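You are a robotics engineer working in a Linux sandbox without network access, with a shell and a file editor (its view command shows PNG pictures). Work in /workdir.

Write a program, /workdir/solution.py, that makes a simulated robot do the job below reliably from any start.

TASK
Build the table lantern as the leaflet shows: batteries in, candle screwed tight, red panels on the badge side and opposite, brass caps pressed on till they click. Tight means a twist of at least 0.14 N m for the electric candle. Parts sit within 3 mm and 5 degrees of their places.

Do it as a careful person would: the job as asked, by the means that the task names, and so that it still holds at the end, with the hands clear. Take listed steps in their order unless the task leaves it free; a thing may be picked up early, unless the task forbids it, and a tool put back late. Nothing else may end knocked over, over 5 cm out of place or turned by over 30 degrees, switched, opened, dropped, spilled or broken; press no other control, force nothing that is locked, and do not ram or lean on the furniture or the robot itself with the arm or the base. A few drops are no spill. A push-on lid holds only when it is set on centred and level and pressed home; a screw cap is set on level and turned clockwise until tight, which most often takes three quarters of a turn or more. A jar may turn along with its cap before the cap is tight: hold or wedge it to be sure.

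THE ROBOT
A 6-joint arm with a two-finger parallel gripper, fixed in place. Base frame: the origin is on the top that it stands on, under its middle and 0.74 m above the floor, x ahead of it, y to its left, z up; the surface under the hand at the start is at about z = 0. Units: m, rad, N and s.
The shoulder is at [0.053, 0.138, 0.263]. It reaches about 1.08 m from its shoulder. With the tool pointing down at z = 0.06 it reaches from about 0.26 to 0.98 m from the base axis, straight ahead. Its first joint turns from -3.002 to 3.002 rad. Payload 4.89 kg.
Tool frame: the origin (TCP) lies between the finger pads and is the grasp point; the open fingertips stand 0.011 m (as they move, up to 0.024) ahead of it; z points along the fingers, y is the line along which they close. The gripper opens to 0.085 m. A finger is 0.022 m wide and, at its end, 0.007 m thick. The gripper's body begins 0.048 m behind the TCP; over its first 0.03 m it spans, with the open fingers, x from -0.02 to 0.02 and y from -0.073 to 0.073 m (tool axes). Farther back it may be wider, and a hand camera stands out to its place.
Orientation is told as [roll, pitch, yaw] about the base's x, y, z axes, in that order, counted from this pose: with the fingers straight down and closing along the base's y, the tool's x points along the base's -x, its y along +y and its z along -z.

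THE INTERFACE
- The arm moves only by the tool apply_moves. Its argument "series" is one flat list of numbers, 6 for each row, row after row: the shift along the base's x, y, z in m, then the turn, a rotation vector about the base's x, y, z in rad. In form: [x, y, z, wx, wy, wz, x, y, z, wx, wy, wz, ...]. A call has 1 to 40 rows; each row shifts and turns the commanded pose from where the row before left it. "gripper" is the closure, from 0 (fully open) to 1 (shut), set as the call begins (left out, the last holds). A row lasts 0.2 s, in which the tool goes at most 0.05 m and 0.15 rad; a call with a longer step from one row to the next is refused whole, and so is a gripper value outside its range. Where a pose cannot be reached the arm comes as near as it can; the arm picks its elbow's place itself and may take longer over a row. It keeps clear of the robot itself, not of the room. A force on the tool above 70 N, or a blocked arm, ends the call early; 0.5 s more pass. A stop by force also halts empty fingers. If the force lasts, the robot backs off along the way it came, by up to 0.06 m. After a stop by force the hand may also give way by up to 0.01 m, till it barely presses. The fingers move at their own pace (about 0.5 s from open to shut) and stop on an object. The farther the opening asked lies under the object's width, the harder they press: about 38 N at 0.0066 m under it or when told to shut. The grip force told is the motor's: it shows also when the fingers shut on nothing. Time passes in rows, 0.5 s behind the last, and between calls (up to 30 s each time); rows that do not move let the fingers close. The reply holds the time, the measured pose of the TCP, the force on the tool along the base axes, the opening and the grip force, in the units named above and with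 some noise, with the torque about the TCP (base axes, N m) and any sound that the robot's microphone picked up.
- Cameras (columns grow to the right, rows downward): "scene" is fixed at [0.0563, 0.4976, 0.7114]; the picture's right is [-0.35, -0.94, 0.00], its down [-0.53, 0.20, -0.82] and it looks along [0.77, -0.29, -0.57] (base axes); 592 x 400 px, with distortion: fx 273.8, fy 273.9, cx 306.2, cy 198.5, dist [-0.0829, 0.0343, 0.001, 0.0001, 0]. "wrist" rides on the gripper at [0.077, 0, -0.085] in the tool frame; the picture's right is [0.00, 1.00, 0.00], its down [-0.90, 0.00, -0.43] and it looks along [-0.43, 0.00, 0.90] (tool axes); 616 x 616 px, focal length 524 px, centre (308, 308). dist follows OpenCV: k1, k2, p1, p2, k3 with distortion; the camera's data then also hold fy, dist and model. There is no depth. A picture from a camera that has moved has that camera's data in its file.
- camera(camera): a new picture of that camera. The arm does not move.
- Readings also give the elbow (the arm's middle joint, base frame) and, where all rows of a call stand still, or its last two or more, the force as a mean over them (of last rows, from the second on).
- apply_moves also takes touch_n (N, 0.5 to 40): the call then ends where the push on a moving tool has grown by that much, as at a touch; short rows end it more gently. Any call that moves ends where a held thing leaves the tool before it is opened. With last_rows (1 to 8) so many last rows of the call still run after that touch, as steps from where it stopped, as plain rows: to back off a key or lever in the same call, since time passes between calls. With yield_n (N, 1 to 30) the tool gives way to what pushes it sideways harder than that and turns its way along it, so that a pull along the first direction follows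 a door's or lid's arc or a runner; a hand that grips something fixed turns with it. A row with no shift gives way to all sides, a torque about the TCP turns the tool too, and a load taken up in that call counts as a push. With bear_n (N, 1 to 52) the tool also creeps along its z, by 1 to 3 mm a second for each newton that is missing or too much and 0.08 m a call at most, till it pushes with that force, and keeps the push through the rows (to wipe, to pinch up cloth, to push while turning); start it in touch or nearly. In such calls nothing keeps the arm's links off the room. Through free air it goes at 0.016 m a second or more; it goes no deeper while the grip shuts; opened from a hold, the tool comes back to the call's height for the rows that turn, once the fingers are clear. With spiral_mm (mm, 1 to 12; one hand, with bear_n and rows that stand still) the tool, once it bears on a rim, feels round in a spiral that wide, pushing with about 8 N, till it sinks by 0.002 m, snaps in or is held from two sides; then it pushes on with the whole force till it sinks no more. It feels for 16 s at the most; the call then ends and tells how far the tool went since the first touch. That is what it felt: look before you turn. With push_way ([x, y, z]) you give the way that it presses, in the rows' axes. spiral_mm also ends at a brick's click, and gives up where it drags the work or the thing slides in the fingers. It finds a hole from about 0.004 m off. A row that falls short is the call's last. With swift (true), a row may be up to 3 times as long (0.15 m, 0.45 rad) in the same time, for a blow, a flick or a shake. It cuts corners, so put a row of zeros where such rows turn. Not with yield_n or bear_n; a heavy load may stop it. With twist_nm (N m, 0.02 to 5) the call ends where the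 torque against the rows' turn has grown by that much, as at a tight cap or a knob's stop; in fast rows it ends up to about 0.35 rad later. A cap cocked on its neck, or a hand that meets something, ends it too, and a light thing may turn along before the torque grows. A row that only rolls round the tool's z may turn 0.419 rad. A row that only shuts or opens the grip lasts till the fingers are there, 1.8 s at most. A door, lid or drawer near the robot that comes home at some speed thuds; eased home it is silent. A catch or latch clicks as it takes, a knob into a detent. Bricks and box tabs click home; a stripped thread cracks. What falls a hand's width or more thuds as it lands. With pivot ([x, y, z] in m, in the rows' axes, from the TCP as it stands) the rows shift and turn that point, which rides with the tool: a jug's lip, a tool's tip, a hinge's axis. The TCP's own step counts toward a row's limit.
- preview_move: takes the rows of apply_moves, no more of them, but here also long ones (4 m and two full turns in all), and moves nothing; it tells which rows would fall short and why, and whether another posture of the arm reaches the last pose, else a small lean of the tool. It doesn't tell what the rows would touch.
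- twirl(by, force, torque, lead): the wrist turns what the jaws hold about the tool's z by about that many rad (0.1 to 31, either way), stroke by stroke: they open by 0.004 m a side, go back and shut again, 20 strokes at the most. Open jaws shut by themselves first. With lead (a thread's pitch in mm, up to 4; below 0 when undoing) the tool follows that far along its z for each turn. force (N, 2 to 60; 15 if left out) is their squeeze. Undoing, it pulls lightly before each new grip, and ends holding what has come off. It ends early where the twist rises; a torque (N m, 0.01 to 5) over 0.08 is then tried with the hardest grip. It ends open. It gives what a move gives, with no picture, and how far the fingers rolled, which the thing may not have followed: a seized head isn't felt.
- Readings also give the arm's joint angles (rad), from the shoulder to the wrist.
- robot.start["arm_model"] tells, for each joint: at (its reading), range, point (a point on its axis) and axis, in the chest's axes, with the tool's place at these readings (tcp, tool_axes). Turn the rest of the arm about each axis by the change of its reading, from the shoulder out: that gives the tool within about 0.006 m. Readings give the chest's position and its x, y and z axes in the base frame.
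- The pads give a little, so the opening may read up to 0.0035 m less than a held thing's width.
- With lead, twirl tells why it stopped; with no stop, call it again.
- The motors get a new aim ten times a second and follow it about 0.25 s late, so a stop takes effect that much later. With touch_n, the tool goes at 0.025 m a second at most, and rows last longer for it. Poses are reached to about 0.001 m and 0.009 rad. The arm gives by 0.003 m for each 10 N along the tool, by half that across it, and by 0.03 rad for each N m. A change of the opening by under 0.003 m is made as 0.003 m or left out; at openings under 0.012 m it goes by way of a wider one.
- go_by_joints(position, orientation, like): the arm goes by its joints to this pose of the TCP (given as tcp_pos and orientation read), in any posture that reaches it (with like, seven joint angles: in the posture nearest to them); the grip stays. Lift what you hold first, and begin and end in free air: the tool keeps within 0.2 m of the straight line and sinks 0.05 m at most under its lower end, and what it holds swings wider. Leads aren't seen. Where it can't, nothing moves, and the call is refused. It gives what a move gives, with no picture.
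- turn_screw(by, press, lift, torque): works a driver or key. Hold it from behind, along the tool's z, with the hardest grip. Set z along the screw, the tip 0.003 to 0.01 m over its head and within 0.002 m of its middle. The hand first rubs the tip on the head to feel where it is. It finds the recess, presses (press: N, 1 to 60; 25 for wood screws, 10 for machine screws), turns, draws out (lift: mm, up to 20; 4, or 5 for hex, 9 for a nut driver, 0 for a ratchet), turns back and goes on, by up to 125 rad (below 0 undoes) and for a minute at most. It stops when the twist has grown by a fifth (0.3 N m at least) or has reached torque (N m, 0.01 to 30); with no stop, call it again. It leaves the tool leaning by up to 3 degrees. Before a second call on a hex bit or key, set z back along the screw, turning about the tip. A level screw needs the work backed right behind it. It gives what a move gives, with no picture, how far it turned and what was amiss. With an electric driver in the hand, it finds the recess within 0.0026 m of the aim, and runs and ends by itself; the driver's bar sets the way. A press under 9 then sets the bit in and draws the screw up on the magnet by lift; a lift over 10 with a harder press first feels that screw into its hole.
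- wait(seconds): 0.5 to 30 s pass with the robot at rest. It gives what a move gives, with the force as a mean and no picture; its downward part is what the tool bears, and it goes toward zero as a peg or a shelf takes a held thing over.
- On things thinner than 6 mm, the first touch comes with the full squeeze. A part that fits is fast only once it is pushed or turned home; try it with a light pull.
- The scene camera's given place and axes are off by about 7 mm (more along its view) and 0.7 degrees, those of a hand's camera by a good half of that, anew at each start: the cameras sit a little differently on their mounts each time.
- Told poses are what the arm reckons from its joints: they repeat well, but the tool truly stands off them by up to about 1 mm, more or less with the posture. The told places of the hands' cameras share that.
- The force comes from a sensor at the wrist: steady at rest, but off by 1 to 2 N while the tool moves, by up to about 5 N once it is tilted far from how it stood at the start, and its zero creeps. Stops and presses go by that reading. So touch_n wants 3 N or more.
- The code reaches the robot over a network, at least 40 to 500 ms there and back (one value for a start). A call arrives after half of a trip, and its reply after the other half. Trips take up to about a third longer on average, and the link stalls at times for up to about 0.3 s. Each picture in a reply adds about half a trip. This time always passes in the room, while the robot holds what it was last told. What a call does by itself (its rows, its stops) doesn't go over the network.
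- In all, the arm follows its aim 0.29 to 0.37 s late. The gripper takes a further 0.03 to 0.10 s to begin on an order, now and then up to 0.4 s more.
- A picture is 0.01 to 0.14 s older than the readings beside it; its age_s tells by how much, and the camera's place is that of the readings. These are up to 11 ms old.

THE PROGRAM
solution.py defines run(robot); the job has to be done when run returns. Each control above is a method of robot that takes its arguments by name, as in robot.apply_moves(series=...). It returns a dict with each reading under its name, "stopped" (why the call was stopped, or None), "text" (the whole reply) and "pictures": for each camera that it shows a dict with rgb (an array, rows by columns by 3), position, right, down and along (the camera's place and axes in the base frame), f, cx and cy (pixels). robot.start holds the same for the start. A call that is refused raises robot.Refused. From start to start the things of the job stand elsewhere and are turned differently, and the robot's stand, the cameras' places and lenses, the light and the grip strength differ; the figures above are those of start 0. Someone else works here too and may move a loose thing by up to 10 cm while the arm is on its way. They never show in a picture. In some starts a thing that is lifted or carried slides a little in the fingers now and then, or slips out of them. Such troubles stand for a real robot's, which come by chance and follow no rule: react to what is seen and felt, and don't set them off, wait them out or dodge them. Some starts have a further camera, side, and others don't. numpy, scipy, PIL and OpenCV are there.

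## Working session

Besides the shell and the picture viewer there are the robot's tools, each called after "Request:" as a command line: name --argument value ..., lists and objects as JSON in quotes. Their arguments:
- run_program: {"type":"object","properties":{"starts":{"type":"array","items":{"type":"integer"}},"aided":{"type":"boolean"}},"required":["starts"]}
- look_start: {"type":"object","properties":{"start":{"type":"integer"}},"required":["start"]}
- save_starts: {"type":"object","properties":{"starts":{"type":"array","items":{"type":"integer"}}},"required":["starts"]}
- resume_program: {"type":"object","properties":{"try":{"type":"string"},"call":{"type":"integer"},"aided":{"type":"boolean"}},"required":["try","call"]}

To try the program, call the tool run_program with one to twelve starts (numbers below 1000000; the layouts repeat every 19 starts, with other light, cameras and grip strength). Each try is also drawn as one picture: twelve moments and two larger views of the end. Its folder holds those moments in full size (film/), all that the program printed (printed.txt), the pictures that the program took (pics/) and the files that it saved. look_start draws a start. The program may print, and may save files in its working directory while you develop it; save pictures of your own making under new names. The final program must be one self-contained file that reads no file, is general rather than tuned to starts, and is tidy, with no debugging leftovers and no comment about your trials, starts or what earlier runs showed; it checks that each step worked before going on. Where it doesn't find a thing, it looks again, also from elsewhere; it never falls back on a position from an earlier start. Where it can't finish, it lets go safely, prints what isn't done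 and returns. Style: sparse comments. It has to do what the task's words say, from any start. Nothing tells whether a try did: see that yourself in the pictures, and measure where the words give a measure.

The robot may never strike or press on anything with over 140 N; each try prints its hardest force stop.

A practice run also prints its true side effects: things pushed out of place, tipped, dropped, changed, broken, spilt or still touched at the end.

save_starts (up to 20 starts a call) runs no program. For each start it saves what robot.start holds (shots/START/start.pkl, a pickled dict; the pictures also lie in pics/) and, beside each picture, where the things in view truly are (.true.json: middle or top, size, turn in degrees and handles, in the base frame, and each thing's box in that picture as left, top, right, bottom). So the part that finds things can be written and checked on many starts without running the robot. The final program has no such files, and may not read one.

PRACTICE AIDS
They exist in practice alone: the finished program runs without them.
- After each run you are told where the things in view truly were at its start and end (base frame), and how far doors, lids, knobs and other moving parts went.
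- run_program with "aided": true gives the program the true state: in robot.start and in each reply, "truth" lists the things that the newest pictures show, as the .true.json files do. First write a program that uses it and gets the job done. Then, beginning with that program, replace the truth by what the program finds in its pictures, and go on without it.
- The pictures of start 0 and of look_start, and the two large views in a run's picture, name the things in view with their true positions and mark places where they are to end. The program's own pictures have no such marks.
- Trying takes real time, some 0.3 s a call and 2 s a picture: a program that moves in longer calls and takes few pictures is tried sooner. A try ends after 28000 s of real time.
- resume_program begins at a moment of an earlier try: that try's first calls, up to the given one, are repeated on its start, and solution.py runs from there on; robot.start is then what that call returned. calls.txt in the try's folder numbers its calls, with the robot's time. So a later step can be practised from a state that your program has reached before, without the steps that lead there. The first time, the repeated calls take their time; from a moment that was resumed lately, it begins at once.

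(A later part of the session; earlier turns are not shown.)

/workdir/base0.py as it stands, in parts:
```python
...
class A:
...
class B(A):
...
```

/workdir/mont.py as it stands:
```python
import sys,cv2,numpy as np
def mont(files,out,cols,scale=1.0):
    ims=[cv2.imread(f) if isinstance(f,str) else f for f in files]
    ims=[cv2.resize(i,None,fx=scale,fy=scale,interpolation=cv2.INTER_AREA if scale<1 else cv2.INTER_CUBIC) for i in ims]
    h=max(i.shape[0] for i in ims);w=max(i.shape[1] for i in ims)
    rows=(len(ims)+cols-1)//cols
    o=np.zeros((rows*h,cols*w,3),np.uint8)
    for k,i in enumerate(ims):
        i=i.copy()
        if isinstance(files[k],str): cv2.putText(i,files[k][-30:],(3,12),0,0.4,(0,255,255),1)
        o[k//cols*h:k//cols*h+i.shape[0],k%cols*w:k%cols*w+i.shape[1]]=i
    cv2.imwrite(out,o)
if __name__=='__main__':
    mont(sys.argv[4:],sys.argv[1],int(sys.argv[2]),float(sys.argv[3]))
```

Request:
run_program --starts '[1]'

```text
start 1: the program ran to its end; ended at 250 s after 160 calls; force stops 0; side effects: none; picture: runs/004_start1/film.png
truly, at the start (base frame, m): lantern base middle [0.68, -0.32, 0.048], turned 90.0 degrees; lantern battery middle [0.893, 0.029, 0.045], turned -117.0 degrees; lantern battery middle [0.862, -0.25, 0.045], turned 68.0 degrees; grooved post middle [0.59, -0.148, 0.122], turned 90.0 degrees; grooved post middle [0.59, -0.092, 0.122], turned 180.0 degrees; grooved post middle [0.59, -0.038, 0.122], turned 90.0 degrees; grooved post middle [0.59, 0.017, 0.122], turned 0.0 degrees; red paper panel middle [0.63, -0.665, 0.08], turned 180.0 degrees; lattice strip middle [0.795, -0.662, 0.043], turned 180.0 degrees; blue paper panel middle [0.63, -0.61, 0.08], turned -180.0 degrees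; lattice strip middle [0.795, -0.607, 0.043], turned 180.0 degrees; red paper panel middle [0.63, -0.555, 0.08], turned 180.0 degrees; lattice strip middle [0.795, -0.552, 0.043], turned 180.0 degrees; blue paper panel middle [0.63, -0.495, 0.08], turned -180.0 degrees; lattice strip middle [0.795, -0.497, 0.043], turned 180.0 degrees; lantern top frame middle [0.754, 0.057, 0.045], turned 38.0 degrees
truly, at the end (base frame, m): lantern base middle [0.68, -0.32, 0.048], turned 90.0 degrees; lantern battery middle [0.893, 0.029, 0.045], turned -117.0 degrees; lantern battery middle [0.862, -0.25, 0.045], turned 68.0 degrees; grooved post middle [0.59, -0.148, 0.122], turned 90.0 degrees; grooved post middle [0.59, -0.092, 0.122], turned 180.0 degrees; grooved post middle [0.59, -0.038, 0.122], turned 90.0 degrees; grooved post middle [0.59, 0.017, 0.122], turned 0.0 degrees; red paper panel middle [0.63, -0.665, 0.08], turned 180.0 degrees; lattice strip middle [0.795, -0.662, 0.043], turned 180.0 degrees; blue paper panel middle [0.63, -0.61, 0.08], turned -180.0 degrees; lattice strip middle [0.795, -0.607, 0.043], turned 180.0 degrees; red paper panel middle [0.63, -0.555, 0.08], turned 180.0 degrees; lattice strip middle [0.795, -0.552, 0.043], turned 180.0 degrees; blue paper panel middle [0.63, -0.495, 0.08], turned -180.0 degrees; lattice strip middle [0.795, -0.497, 0.043], turned 180.0 degrees; lantern top frame middle [0.754, 0.057, 0.045], turned 38.0 degrees
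7 -0.2 -0.6] [ 2. -1. -1.] fk [-0.2 -0.1  0.2] None [-0.1, -0.5, 0.6] [0.07, -0.03, -0.01] 0.0851 0.0
t 223.1 cmd [ 0.5  -0.35  0.3 ] err [ 0.7 -0.1 -0.3] [ 1. -2. -1.] fk [-0.1 -0.3  0.5] None [-0.2, -0.4, -0.3] [0.05, -0.02, -0.01] 0.0851 0.1
t 224.3 cmd [ 0.5  -0.35  0.3 ] err [ 0.7 -0.1 -0.3] [ 1. -3.  3.] fk [0.3 0.  0.5] None [-0.2, -0.4, -0.3] [0.06, -0.03, -0.02] 0.0851 0.1
t 226.2 cmd [ 0.5  -0.35  0.3 ] err [ 0.7 -0.1 -0.3] [ 1. -3.  3.] fk [0.3 0.  0.5] None [-0.1, -0.2, -0.1] [0.03, -0.02, -0.01] 0.0851 0.0
t 229.4 cmd [ 0.5  -0.35  0.3 ] err [ 0.8 -0.1 -0.7] [ 1. -2. -1.] fk [-0.2 -0.3 -0.2] None [-0.6, -0.7, 0.1] [0.1, -0.09, 0.0] 0.0851 0.0
t 230.6 cmd [ 0.5  -0.35  0.3 ] err [ 0.8 -0.1 -0.7] [ 0. -1.  1.] fk [-0.2 -0.3 -0.2] None [-0.5, -0.9, 0.0] [0.11, -0.08, -0.01] 0.0851 0.0
t 233.0 cmd [ 0.5  -0.35  0.3 ] err [ 0.8 -0.1 -0.8] [ 0. -1.  1.] fk [-0.2 -0.3 -0.1] None [-0.4, -0.6, 0.0] [0.08, -0.05, -0.01] 0.0 26.2
t 234.2 cmd [ 0.5  -0.35  0.3 ] err [ 0.8 -0.1 -0.8] [ 0. -1.  1.] fk [-0.2 -0.3 -0.1] None [-0.5, -0.5, 0.3] [0.07, -0.07, 0.0] 0.0 26.1
t 236.8 cmd [ 0.5  -0.35  0.3 ] err [ 0.8  0.  -0.8] [ 0. -1.  3.] fk [-0.2 -0.4 -0.1] None [-0.5, -1.1, 0.1] [0.14, -0.07, -0.01] 0.0081 0.1
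t 238.2 cmd [ 0.5  -0.35  0.3 ] err [ 0.7  0.2 -1. ] [ 0. -1.  3.] fk [-0.1 -0.6  0.1] None [-0.3, -0.6, 0.3] [0.07, -0.05, -0.01] 0.0168 0.1
t 239.7 cmd [ 0.5  -0.35  0.3 ] err [ 0.8  0.1 -0.1] [ 0. -1.  1.] fk [-0.1 -0.7  1. ] None [-0.4, -0.2, 0.4] [0.01, -0.07, -0.03] 0.026 0.0
t 240.9 cmd [ 0.5  -0.35  0.3 ] err [ 0.8  0.1 -0.2] [ 0. -1.  3.] fk [-0.5 -0.1  0.2] None [-0.1, -0.5, 0.1] [0.06, -0.02, -0.04] 0.0339 0.0
t 242.3 cmd [ 0.5  -0.35  0.3 ] err [ 0.8  0.1 -0.2] [ 0. -1.  3.] fk [-0.5 -0.1  0.2] None [-0.2, -0.4, 0.1] [0.06, -0.03, -0.03] 0.0428 0.1
t 243.7 cmd [ 0.5  -0.35  0.3 ] err [ 0.8  0.1 -0.2] [ 0. -1.  3.] fk [-0.5 -0.1  0.2] None [-0.1, -0.4, 0.0] [0.05, -0.01, -0.03] 0.0507 0.1
t 245.1 cmd [ 0.5  -0.35  0.3 ] err [ 0.9  0.1 -0.3] [ 0. -1.  3.] fk [-0.6 -0.1  0.3] None [0.0, -0.1, -0.1] [0.01, 0.0, -0.03] 0.0599 0.1
t 246.5 cmd [ 0.5  -0.35  0.3 ] err [ 0.9  0.1 -0.3] [ 0. -1.  3.] fk [-0.6 -0.1  0.3] None [-0.2, -0.5, 0.5] [0.06, -0.03, -0.02] 0.068 0.0
t 247.9 cmd [ 0.5  -0.35  0.3 ] err [ 0.9  0.1 -0.4] [ 0. -1.  3.] fk [-0.6 -0.1  0.4] None [-0.3, -0.2, 0.2] [0.02, -0.04, -0.03] 0.0767 0.0
t 249.3 cmd [ 0.5  -0.35  0.3 ] err [ 0.9  0.1 -0.4] [ 0. -1.  3.] fk [-0.6 -0.1  0.4] None [-0.2, -0.3, 0.0] [0.04, -0.03, -0.03] 0.0848 0.0
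```

```bash
cd /workdir; R=runs/004_start1; head -45 $R/printed.txt | sed 's/fk.*//' ; grep UNREACH $R/printed.txt; cat > pk.py <<'E'
import sys,pickle,cv2,numpy as np
from mont import mont
def load(f): return pickle.load(open(f,'rb'))
if __name__=='__main__':
    out,cols,sc,gam,d=sys.argv[1:6]
    ims=[]
    for n in sys.argv[6:]:
        try: im=load(f'{d}/{n}.pkl')['rgb'][...,::-1]
        except FileNotFoundError: continue
        im=(255*(im/255.)**float(gam)).astype(np.uint8).copy()
        cv2.putText(im,n,(3,15),0,0.6,(0,255,255),1); ims.append(im)
    mont(ims,out,int(cols),float(sc))
E
python3 pk.py v/a.png 3 1 0.7 $R b0 b1 b2 b3 b4 p0 p1 p2 p3;  python3 pk.py v/b.png 3 1 0.7 $R f0 f1 c0 c1 bt r0 r1 s0 s1
```

```text
t 1.3 cmd [0.5  0.   0.35] err [0.  0.4 0. ] [ 0. -4.  0.] 
t 2.5 cmd [0.5  0.   0.35] err [-0.1  0.3 -0.2] [ 0. -2.  0.] 
t 3.7 cmd [0.5  0.   0.35] err [-0.1  0.3 -0.2] [ 0. -2.  0.] 
t 4.9 cmd [0.5  0.   0.35] err [-0.1  0.3 -0.2] [ 0. -2.  0.] 
t 8.6 cmd [ 0.68 -0.32  0.25] err [0.2 1.1 0.8] [ 0. -2.  0.] 
t 10.7 cmd [ 0.68 -0.32  0.25] err [-0.3 -0.2 -0.4] [ 0. -2.  0.] 
t 12.0 cmd [ 0.68 -0.32  0.25] err [-0.3 -0.2 -0.3] [ 0. -2.  0.] 
t 13.2 cmd [ 0.6803 -0.32    0.25  ] err [-0.6 -0.2 -0.3] [ 0. -2.  0.] 
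t 14.3 cmd [ 0.6806 -0.32    0.25  ] err [ 0.2  0.2 -0.3] [ 0. -2.  0.] 
t 15.6 cmd [ 0.6809 -0.32    0.25  ] err [-0.2  0.2 -0.4] [ 0. -2.  0.] 
t 16.8 cmd [ 0.6812 -0.32    0.25  ] err [-0.1 -0.9 -0.4] [ 0. -2.  0.] 
t 18.1 cmd [ 0.6809 -0.32    0.25  ] err [ 0.2 -0.8 -0.4] [ 0. -2.  0.] 
t 19.4 cmd [ 0.6806 -0.32    0.25  ] err [ 0.5 -0.8 -0.4] [ 0. -2.  0.] 
t 20.6 cmd [ 0.6803 -0.32    0.25  ] err [ 0.3  0.4 -0.3] [ 0. -2.  0.] 
t 21.8 cmd [ 0.68 -0.32  0.25] err [-0.3 -0.3 -0.5] [ 0. -2.  0.] 
t 23.1 cmd [ 0.68   -0.3197  0.25  ] err [-0.2 -0.6 -0.4] [ 0. -2.  0.] 
t 24.3 cmd [ 0.68   -0.3194  0.25  ] err [-0.2 -0.9 -0.4] [ 0. -2.  0.] 
t 25.4 cmd [ 0.68   -0.3191  0.25  ] err [ 0.3  0.2 -0.4] [ 0. -2.  0.] 
t 26.7 cmd [ 0.68   -0.3188  0.25  ] err [ 0.3 -0.1 -0.4] [ 0. -2.  0.] 
t 27.8 cmd [ 0.68   -0.3191  0.25  ] err [ 0.3  0.2 -0.4] [ 0. -2.  0.] 
t 29.0 cmd [ 0.68   -0.3194  0.25  ] err [ 0.3  0.5 -0.4] [ 0. -2.  0.] 
t 30.3 cmd [ 0.68   -0.3197  0.25  ] err [ 0.5 -0.2 -0.3] [ 0. -2.  0.] 
t 31.5 cmd [ 0.68 -0.32  0.25] err [ 0.5  0.2 -0.3] [ 0. -2.  0.] 
t 32.7 cmd [ 0.68   -0.32    0.2503] err [-0.2 -0.4  0.4] [ 0. -2.  0.] 
t 33.8 cmd [ 0.68   -0.32    0.2506] err [-0.1 -0.4  0.1] [ 0. -2.  0.] 
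t 35.2 cmd [ 0.68   -0.32    0.2509] err [-0.1 -0.4 -0.2] [ 0. -2.  0.] 
t 36.4 cmd [ 0.68   -0.32    0.2506] err [-0.1 -0.4  0.1] [ 0. -2.  0.] 
t 37.6 cmd [ 0.68   -0.32    0.2503] err [-0.1 -0.4  0.4] [ 0. -2.  0.] 
t 38.8 cmd [ 0.68 -0.32  0.25] err [-0.1 -0.4  0.7] [ 0. -2.  0.] 
t 40.0 cmd [ 0.68 -0.32  0.25] err [-0.1 -0.4  0.7] [ 0. -4.  0.] 
t 41.2 cmd [ 0.68 -0.32  0.25] err [-0.1 -0.4  0.7] [ 0. -6. -0.] 
t 42.5 cmd [ 0.68 -0.32  0.25] err [-0.2 -0.3 -0.3] [-3. -1.  0.] 
t 43.6 cmd [ 0.68 -0.32  0.25] err [-0.1 -0.3 -0.4] [-3. -3.  0.] 
t 44.9 cmd [ 0.68 -0.32  0.25] err [-0.1 -0.3 -0.4] [ 4.  1. -0.] 
t 46.0 cmd [ 0.68 -0.32  0.25] err [-0.1 -0.4 -0.4] [ 2.  1. -0.] 
t 47.2 cmd [ 0.68 -0.32  0.25] err [-0.1 -0.4 -0.4] [-0.  1. -0.] 
t 48.5 cmd [ 0.68 -0.32  0.25] err [-0.1 -0.3 -0.4] [-2.  1. -0.] 
t 49.6 cmd [ 0.68 -0.32  0.25] err [-0.1 -0.3 -0.4] [-4.  1. -0.] 
t 50.8 cmd [ 0.68 -0.32  0.25] err [-0.1 -0.3 -0.1] [ 2.  4. -0.] 
t 52.0 cmd [ 0.68 -0.32  0.25] err [-0.1 -0.3 -0.1] [ 2.  4. -2.] 
t 53.2 cmd [ 0.68 -0.32  0.25] err [-0.1 -0.3 -0.1] [ 2.  4. -4.] 
t 54.4 cmd [ 0.68 -0.32  0.25] err [-0.1 -0.3 -0.1] [ 2.  4. -6.] 
t 55.6 cmd [ 0.68 -0.32  0.25] err [-0.1 -0.3 -0.2] [2. 4. 1.] 
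t 56.8 cmd [ 0.68 -0.32  0.25] err [-0.1 -0.3 -0.2] [ 2.  4. -1.] 
VIEWS
```

View /workdir/v/a.png

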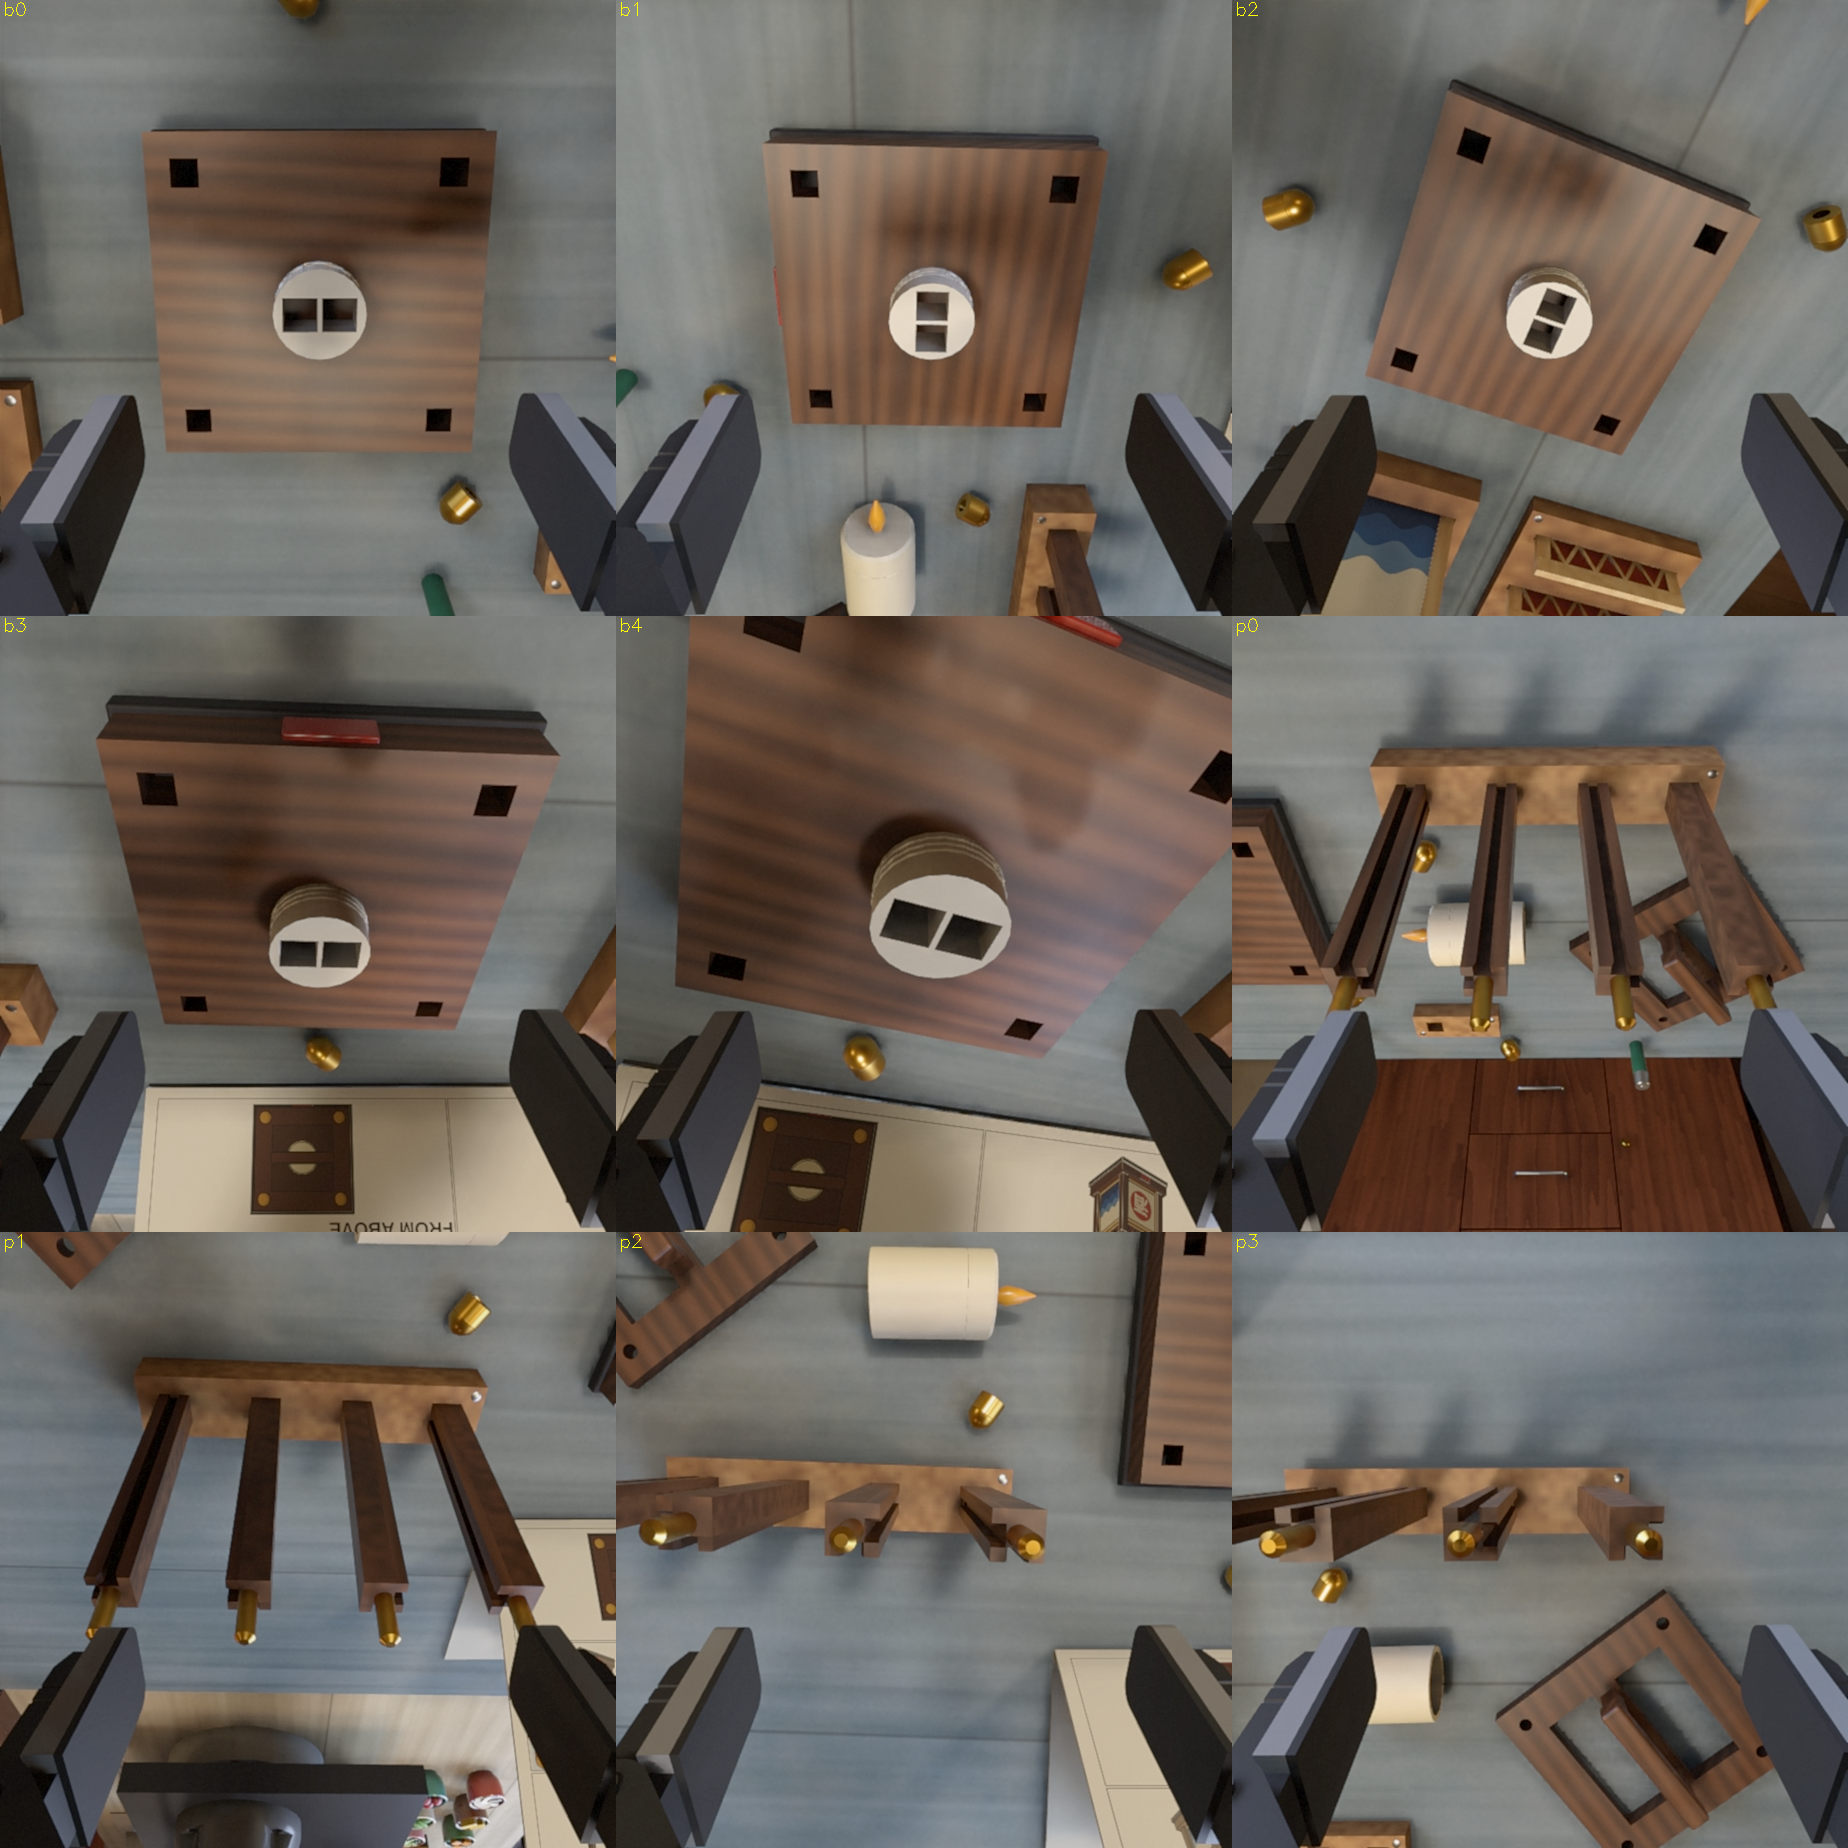

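View /workdir/v/b.png

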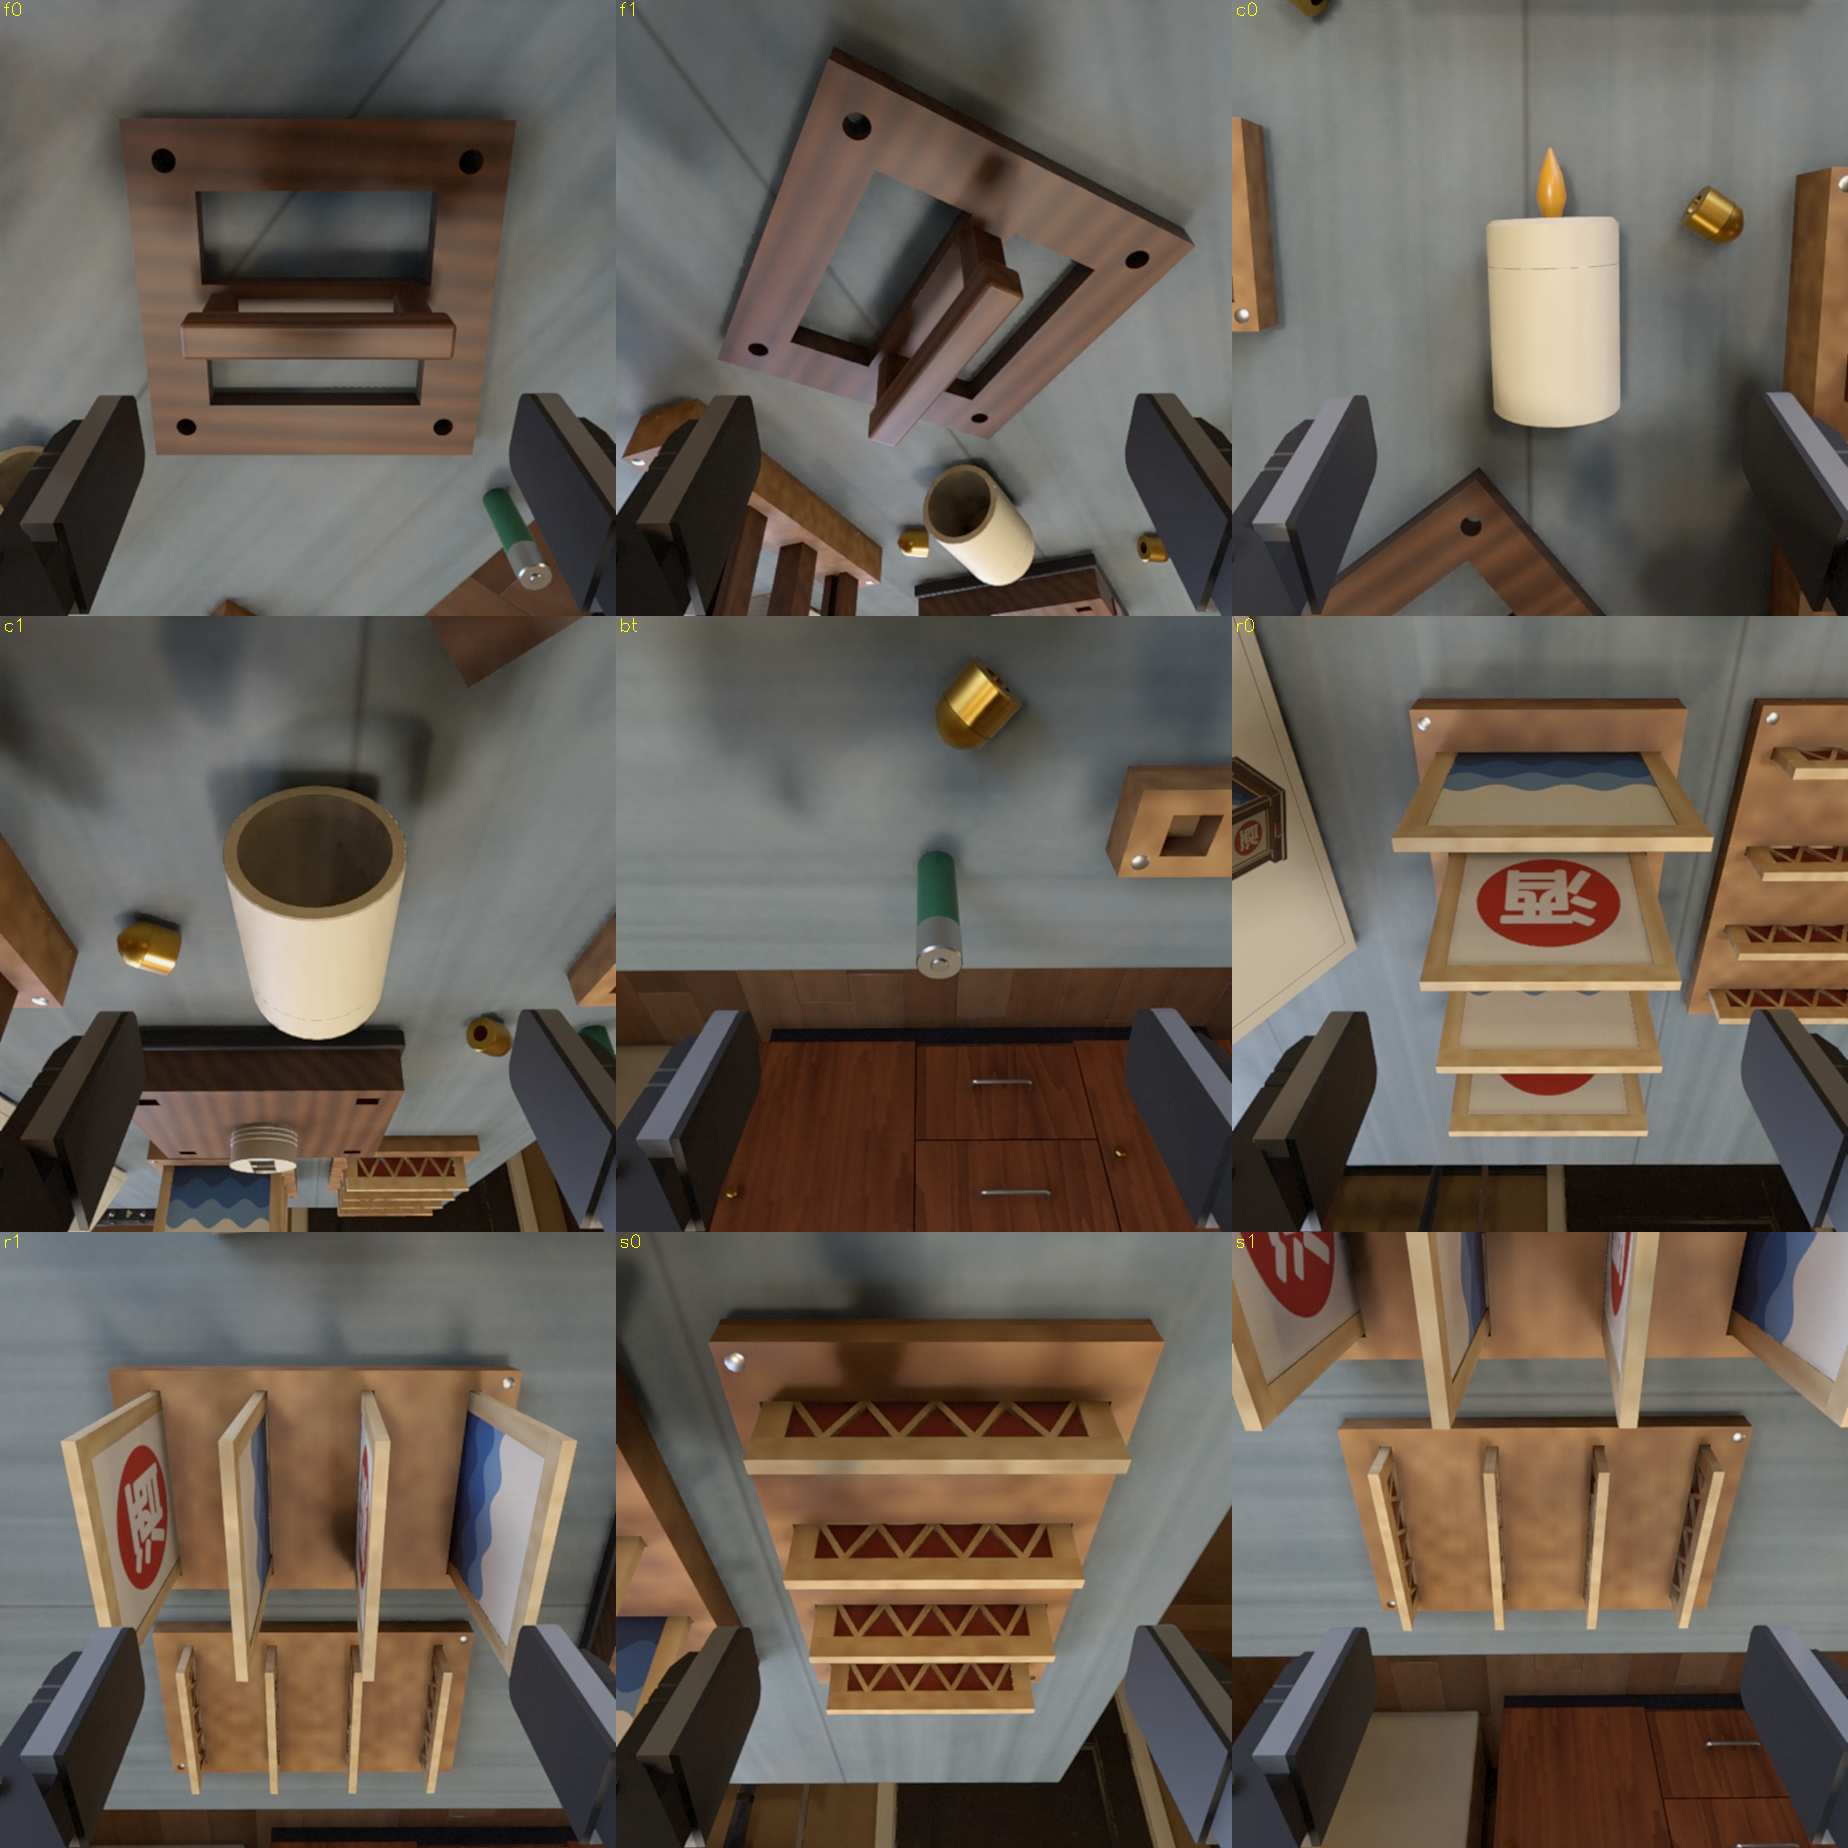

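```bash
mkdir -p /workdir/src; cd /workdir; cat > src/a_geom.py <<'E'
"""Builds the table lantern, finding every part with the wrist camera."""
import itertools

import cv2
import numpy as np
from scipy import fft
from scipy.spatial.transform import Rotation

PI = np.pi
MM = 1e-3
EX, EY, EZ = np.eye(3)
DOWN = np.diag([-1.0, 1.0, -1.0])


# ---------------------------------------------------------------- poses

def rot(vector):
    return cv2.Rodrigues(np.asarray(vector, float))[0]


def rotvec(matrix):
    return Rotation.from_matrix(matrix).as_rotvec()


def pose(position=(0, 0, 0), axes=None):
    T = np.eye(4)
    T[:3, 3] = position
    if axes is not None:
        T[:3, :3] = axes
    return T


def turned(axis, angle):
    return pose(axes=rot(axis * angle))


def level(x, y, z, yaw=0.0):
    return pose((x, y, z), rot(EZ * yaw))


def shifted(T, by):
    return pose(T[:3, 3] + by, T[:3, :3])


def inverse(T):
    return pose(-T[:3, :3].T @ T[:3, 3], T[:3, :3].T)


def carry(T, points):
    return np.asarray(points) @ T[:3, :3].T + T[:3, 3]


def unit(v):
    return v / np.maximum(np.linalg.norm(v, axis=-1, keepdims=True), 1e-12)


def heading(v):
    return np.arctan2(v[1], v[0])


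def wrap(angle, period=2 * PI):
    return (angle + period / 2) % period - period / 2


def apart(A, B):
    """Distance and angle between two poses."""
    cosine = (np.sum(A[:3, :3] * B[:3, :3]) - 1) / 2
    return np.linalg.norm(A[:3, 3] - B[:3, 3]), np.arccos(np.clip(cosine, -1, 1))


def between(A, B, steps):
    turn = rotvec(B[:3, :3] @ A[:3, :3].T)
    return [pose(A[:3, 3] + (B[:3, 3] - A[:3, 3]) * t, rot(turn * t) @ A[:3, :3])
            for t in np.arange(1, steps + 1) / steps]


# ---------------------------------------------------------------- shapes

class Shape:
    """Visible edges and solid bodies of a thing. Built in mm, kept in m."""

    def __init__(self, spacing=4.0):
        self.spacing = spacing
        self.edges = np.zeros((0, 4, 3))
        self.rings = np.zeros((0, 3))
        self.boxes = []
        self.drums = []

    def _add(self, points, tangents, face, other):
        rows = np.stack(np.broadcast_arrays(points * MM, tangents, face, other), axis=1)
        self.edges = np.concatenate([self.edges, rows])

    def _marks(self, length, least=2):
        n = max(least, int(length / self.spacing + 0.37))
        return (np.arange(n) + 0.75) / (n + 0.5)

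    def line(self, a, b, face, other=None):
        a, b = np.array(a, float), np.array(b, float)
        t = self._marks(np.linalg.norm(b - a))[:, None]
        self._add(a + (b - a) * t, unit(b - a), face, face if other is None else other)
        return self

    def patch(self, centre, u, v):
        """A rectangle with half sides u and v, seen from the side of u x v."""
        c, u, v = (np.array(a, float) for a in (centre, u, v))
        corners = [c - u - v, c + u - v, c + u + v, c - u + v]
        for k in range(4):
            self.line(corners[k - 1], corners[k], unit(np.cross(u, v)))
        return self

    def circle(self, centre, radius, face=1, rim=False):
        n = max(14, int(2 * PI * radius / self.spacing))
        a = np.arange(n) * 2 * PI / n
        out = np.c_[np.cos(a), np.sin(a), 0 * a]
        self._add(centre + radius * out, np.cross(EZ, out), EZ * face, out if rim else EZ * face)
        return self

    def solid(self, low, high):
        self.boxes.append((np.array(low) * MM, np.array(high) * MM))
        return self

    def block(self, low, high, foot=True):
        ends = np.array([low, high], float)
        for k, s, t in itertools.product(range(3), (0, 1), (0, 1)):
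            i, j = (k + 1) % 3, (k + 2) % 3
            a, b = ends.copy()
            a[i] = b[i] = ends[s, i]
            a[j] = b[j] = ends[t, j]
            if foot or b[2] > low[2]:
                self.line(a, b, np.eye(3)[i] * (2 * s - 1), np.eye(3)[j] * (2 * t - 1))
        return self.solid(low, high)

    def lathe(self, profile):
        """The outline of a body turned about z, from (z, radius) pairs."""
        for (z0, r0), (z1, r1) in zip(profile, profile[1:]):
            t = self._marks(np.hypot(z1 - z0, r1 - r0), 1)
            rows = np.c_[(z0 + (z1 - z0) * t) * MM, (r0 + (r1 - r0) * t) * MM, 0 * t + (r1 - r0) / (z1 - z0)]
            self.rings = np.concatenate([self.rings, rows])
        return self

    def drum(self, z0, z1, radius):
        self.drums.append((z0 * MM, z1 * MM, radius * MM))
        return self

    def outline(self, eye):
        """Edge points, their tangents and whether they face the eye."""
        points, tangents = self.edges[:, 0], self.edges[:, 1]
        sight = unit(eye - points)
        a, b = (np.sum(sight * self.edges[:, k], axis=1) for k in (2, 3))
        parts = [(points, tangents, np.maximum(a, b) > 0.06)]
        z, r, slope = self.rings.T
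        cosine = (r + slope * (eye[2] - z)) / max(np.hypot(eye[0], eye[1]), 1e-6)
        for side in (-1, 1):
            angle = heading(eye) + side * np.arccos(np.clip(cosine, -1, 1))
            rim = np.c_[r * np.cos(angle), r * np.sin(angle), z]
            normal = np.c_[np.cos(angle), np.sin(angle), -slope]
            parts.append((rim, unit(np.cross(eye - rim, normal)), np.abs(cosine) < 0.98))
        return [np.concatenate(p) for p in zip(*parts)]

    def hides(self, eye, points, grow):
        """Which points lie behind the bodies, each grown by that much."""
        ray = points - eye
        ray = np.where(np.abs(ray) < 1e-9, 1e-9, ray)
        hidden = np.zeros(len(points), bool)
        for low, high in self.boxes:
            a, b = (low - grow - eye) / ray, (high + grow - eye) / ray
            enter, leave = np.minimum(a, b).max(1), np.maximum(a, b).min(1)
            hidden |= (enter < leave) & (enter < 1) & (leave > 0)
        for z0, z1, radius in self.drums:
            a, b = (z0 - grow - eye[2]) / ray[:, 2], (z1 + grow - eye[2]) / ray[:, 2]
            square = np.sum(ray[:, :2] ** 2, axis=1)
            middle = -(ray[:, :2] @ eye[:2]) / square
            half = np.sqrt(np.maximum(middle ** 2 - (eye[:2] @ eye[:2] - (radius + grow) ** 2) / square, 0))
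            enter = np.maximum(np.minimum(a, b), middle - half)
            leave = np.minimum(np.maximum(a, b), middle + half)
            hidden |= (enter < leave) & (enter < 1) & (leave > 0)
        return hidden

    def distance(self, points):
        """Signed distance of points from the bodies."""
        gaps = [np.maximum(low - points, points - high) for low, high in self.boxes]
        for z0, z1, radius in self.drums:
            gaps.append(np.c_[np.hypot(points[:, 0], points[:, 1]) - radius,
                              np.maximum(z0 - points[:, 2], points[:, 2] - z1)])
        return np.min([np.linalg.norm(np.maximum(g, 0), axis=1) + np.minimum(g.max(1), 0) for g in gaps], axis=0)
E
cat > dims.py <<'E'
exec(open('/workdir/src/a_geom.py').read())
import pickle
from mont import mont
class V:
    def __init__(s,f):
        d=pickle.load(open(f,'rb')) if isinstance(f,str) else f
        s.d=d; s.rgb=d['rgb']; U,_,Vt=np.linalg.svd(np.c_[d['right'],d['down'],d['along']]); s.T=pose(d['position'],U@Vt)
        s.im=cv2.GaussianBlur(s.rgb.astype(np.float32),(0,0),0.6)
        m=np.zeros((616,616),np.uint8)
        cv2.fillPoly(m,[np.array([(0,480),(80,390),(145,385),(155,470),(100,616),(0,616)]),np.array([(616,470),(565,385),(515,385),(500,470),(565,616),(616,616)])],1); s.m=m
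    def cam(s,c): return s.T@pose(c[:3]*MM,rot(c[3:6]*MM))
    def proj(s,P,c):
        q=carry(inverse(s.cam(c)),P); u=q[:,:2]/q[:,2:]
        return u*(1+c[7]*MM*(u*u).sum(1,keepdims=True))*(s.d['f']+c[6])+307.5
def cands(v,uv,n,r):
    o=np.arange(-r-1,r+1.01,0.5); t=np.c_[-n[:,1],n[:,0]]
    pr=0
    for k in(-1.5,0,1.5):
        g=(uv[:,None]+n[:,None]*o[None,:,None]+t[:,None]*k).astype(np.float32)
        pr=pr+cv2.remap(v.im,g[...,0],g[...,1],cv2.INTER_LINEAR)/3
    g=np.linalg.norm(pr[:,2:]-pr[:,:-2],axis=2); o=o[1:-1]
    a,b,c=g[:,:-2],g[:,1:-1],g[:,2:]; pos=o[1:-1]+0.25*(a-c)/np.minimum(a-2*b+c,-1e-6)
    st=np.where((b>=a)&(b>c)&(b>4),b,0)*np.exp(-0.5*(o[1:-1]/r)**2*2)
    k=st.argmax(1); i=np.arange(len(k)); return pos[i,k],st[i,k]>0
def fitdims(views,build,par,fixed=(),cal=None,calfree=(),radii=(12,8,5,3,2,2,1.5),out='v/a.png',zoom=1,cols=3):
    names=[k for k in par if k not in fixed]; cal=np.zeros(8) if cal is None else cal.copy()
    x=np.r_[[par[k] for k in names],cal[list(calfree)]].astype(float)
    def un(x):
        p=dict(par); p.update(zip(names,x)); c=cal.copy(); c[list(calfree)]=x[len(names):]; return p,c
    def pts(x,full=False):
        p,c=un(x); things=build(**p); o=[]
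        for v in views:
            e=v.cam(c)[:3,3]; L=[]
            for sh,T in things:
                P,t,f=sh.outline(carry(inverse(T),e)); L.append((carry(T,P),t@T[:3,:3].T,f))
            P,t,f=[np.concatenate(a) for a in zip(*L)]
            uv=v.proj(P,c)
            if not full: o.append(uv); continue
            for sh,T in things: f&=~sh.hides(carry(inverse(T),e),carry(inverse(T),P),-0.0002)
            d=unit(v.proj(P+t*1e-4,c)-uv); n=np.c_[d[:,1],-d[:,0]]
            f&=(uv>3).all(1)&(uv<612).all(1); ii=np.clip(uv,0,615).astype(int); f&=v.m[ii[:,1],ii[:,0]]==0
            o.append((uv,n,f))
        return o
    for r in radii:
        o=pts(x,True); D=[];OK=[]
        for v,(uv,n,f) in zip(views,o):
            d,ok=cands(v,uv,n,r); D.append(d); OK.append(ok&f)
        UV=np.concatenate([a[0] for a in o]);N=np.concatenate([a[1] for a in o]);d=np.concatenate(D);ok=np.concatenate(OK)
        J=np.array([((np.concatenate(pts(x+1e-4*e))-UV)*N).sum(1)/1e-4 for e in np.eye(len(x))]).T[ok]; d=d[ok]
        dx=np.zeros(len(x)); damp=np.array([1e-3 if (k[0] in 'XYZAT' or r<=5) else 300 for k in names]+[1e-3 if (k<6 or r<4) else 100 for k in calfree])
        for it in range(15):
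            res=d-J@dx; w=1/(1+(res/max(0.3,r/5*(1 if it>4 else 3)))**2)**(1 if it<8 else 2)
            H=J.T@(J*w[:,None])+np.diag(damp); dx=np.linalg.solve(H,J.T@(w*d))
        x+=dx
    p,c=un(x); sd=np.sqrt(np.diag(np.linalg.inv(H)))*0.25
    print('n',ok.sum(),'of',sum(a[2].sum() for a in o),'med',np.median(abs(res)).round(3),' '.join(f'{k}={p[k]:.2f}({s:.2f})' for k,s in zip(names,sd)),'cal',c.round(2),sd[len(names):].round(2))
    ims=[]
    for v,(uv,n,f) in zip(views,pts(x,True)):
        if f.sum()<3: continue
        lo=np.clip(uv[f].min(0)-15,0,616).astype(int);hi=np.clip(uv[f].max(0)+15,0,616).astype(int); z=zoom*400/max(hi-lo)
        im=cv2.resize((255*(v.rgb[lo[1]:hi[1],lo[0]:hi[0],::-1]/255)**0.7).astype(np.uint8),None,fx=z,fy=z,interpolation=cv2.INTER_CUBIC)
        for u in uv[f]: cv2.circle(im,tuple(np.round((u-lo+0.5)*z-0.5).astype(int).tolist()),1,(0,255,0),-1)
        ims.append(im)
    mont(ims,out,cols)
    return p,c
def LV(X,Y,Z,A): return level(X*MM,Y*MM,Z*MM,np.radians(A))
def VS(s,run='004_start1'): return [V(f'/workdir/runs/{run}/{n}.pkl') for n in s.split()]
E
cat > d1.py <<'E'
from dims import *
def base(X,Y,Z,A,half,top,hs,hw,sr,st,so,sw,sv,fh,fw):
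    s=Shape(3)
    s.patch((0,0,top),(half,0,0),(0,half,0)).solid((-half,-half,0),(half,half,top))
    s.patch((0,0,fh),(fw,0,0),(0,fw,0))
    for a in(-1,1):
        for b in(-1,1): s.patch((a*hs,b*hs,top),(hw,0,0),(0,hw,0))
        s.patch((a*so,0,st),(sw,0,0),(0,sv,0))
    s.circle((0,0,st),sr).drum(top,st,sr)
    return [(s,LV(X,Y,Z,A))]
par=dict(X=680,Y=-320,Z=20,A=90,half=75,top=30,hs=58,hw=6.2,sr=19,st=55,so=8,sw=7.3,sv=7.3,fh=8,fw=78)
vs=VS('b0 b1 b2 b3 b4')
p,c=fitdims(vs,base,par,fixed=['st','Z'],calfree=range(6),radii=(20,14,10,8,5,3,2,2,1.5))
p,c=fitdims(vs,base,p,fixed=['st'],cal=c,calfree=range(6),radii=(3,2,2,1.5))
vs=VS('b0 b1 b2 b3 b4 c1 p2')
p,c=fitdims(vs,base,p,fixed=['st'],cal=c,calfree=range(8),radii=(3,2,2,1.5))
p,c=fitdims(vs,base,dict(p,Z=20),fixed=['st','Z'],cal=c*[1,1,1,1,1,1,0,0],calfree=range(6),radii=(5,3,2,2,1.5),cols=4)
np.save('cal1.npy',c)
E
python3 d1.py
```

```text
n 1878 of 1885 med 0.179 X=680.22(0.01) Y=-319.89(0.01) A=89.93(0.02) half=75.44(0.02) top=35.02(0.02) hs=58.36(0.02) hw=6.03(0.01) sr=19.80(0.01) so=8.37(0.01) sw=7.29(0.01) sv=7.31(0.01) fh=5.60(0.06) fw=78.71(0.03) cal [-5.04 -0.76 -1.87 -5.8   2.06  4.64  0.    0.  ] [0.03 0.03 0.06 0.11 0.14 0.3 ]
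n 1879 of 1885 med 0.176 X=680.26(0.01) Y=-319.87(0.01) Z=20.51(0.05) A=89.95(0.02) half=75.41(0.02) top=34.91(0.02) hs=58.32(0.02) hw=6.03(0.01) sr=19.77(0.01) so=8.37(0.01) sw=7.28(0.01) sv=7.30(0.01) fh=5.31(0.06) fw=78.66(0.03) cal [-5.05 -0.34 -2.12 -4.9   2.17  4.34  0.    0.  ] [0.03 0.05 0.07 0.14 0.14 0.29]
n 2333 of 2393 med 0.188 X=680.25(0.01) Y=-319.85(0.01) Z=20.28(0.05) A=90.07(0.01) half=75.25(0.01) top=34.91(0.02) hs=58.17(0.01) hw=6.03(0.01) sr=19.72(0.01) so=8.35(0.01) sw=7.29(0.01) sv=7.28(0.01) fh=5.40(0.06) fw=78.44(0.02) cal [-5.19 -0.61 -1.95 -5.72  2.83  2.52  1.42 -0.68] [0.03 0.04 0.08 0.11 0.11 0.16 0.13 0.66]
n 2333 of 2392 med 0.207 X=680.20(0.01) Y=-319.86(0.01) A=90.07(0.01) half=75.19(0.01) top=34.95(0.02) hs=58.16(0.01) hw=6.04(0.01) sr=19.69(0.01) so=8.34(0.01) sw=7.27(0.01) sv=7.28(0.01) fh=3.36(0.05) fw=77.64(0.02) cal [-5.22 -0.71 -1.07 -5.57  2.98  2.62  0.   -0.  ] [0.02 0.02 0.03 0.09 0.1  0.12]
```

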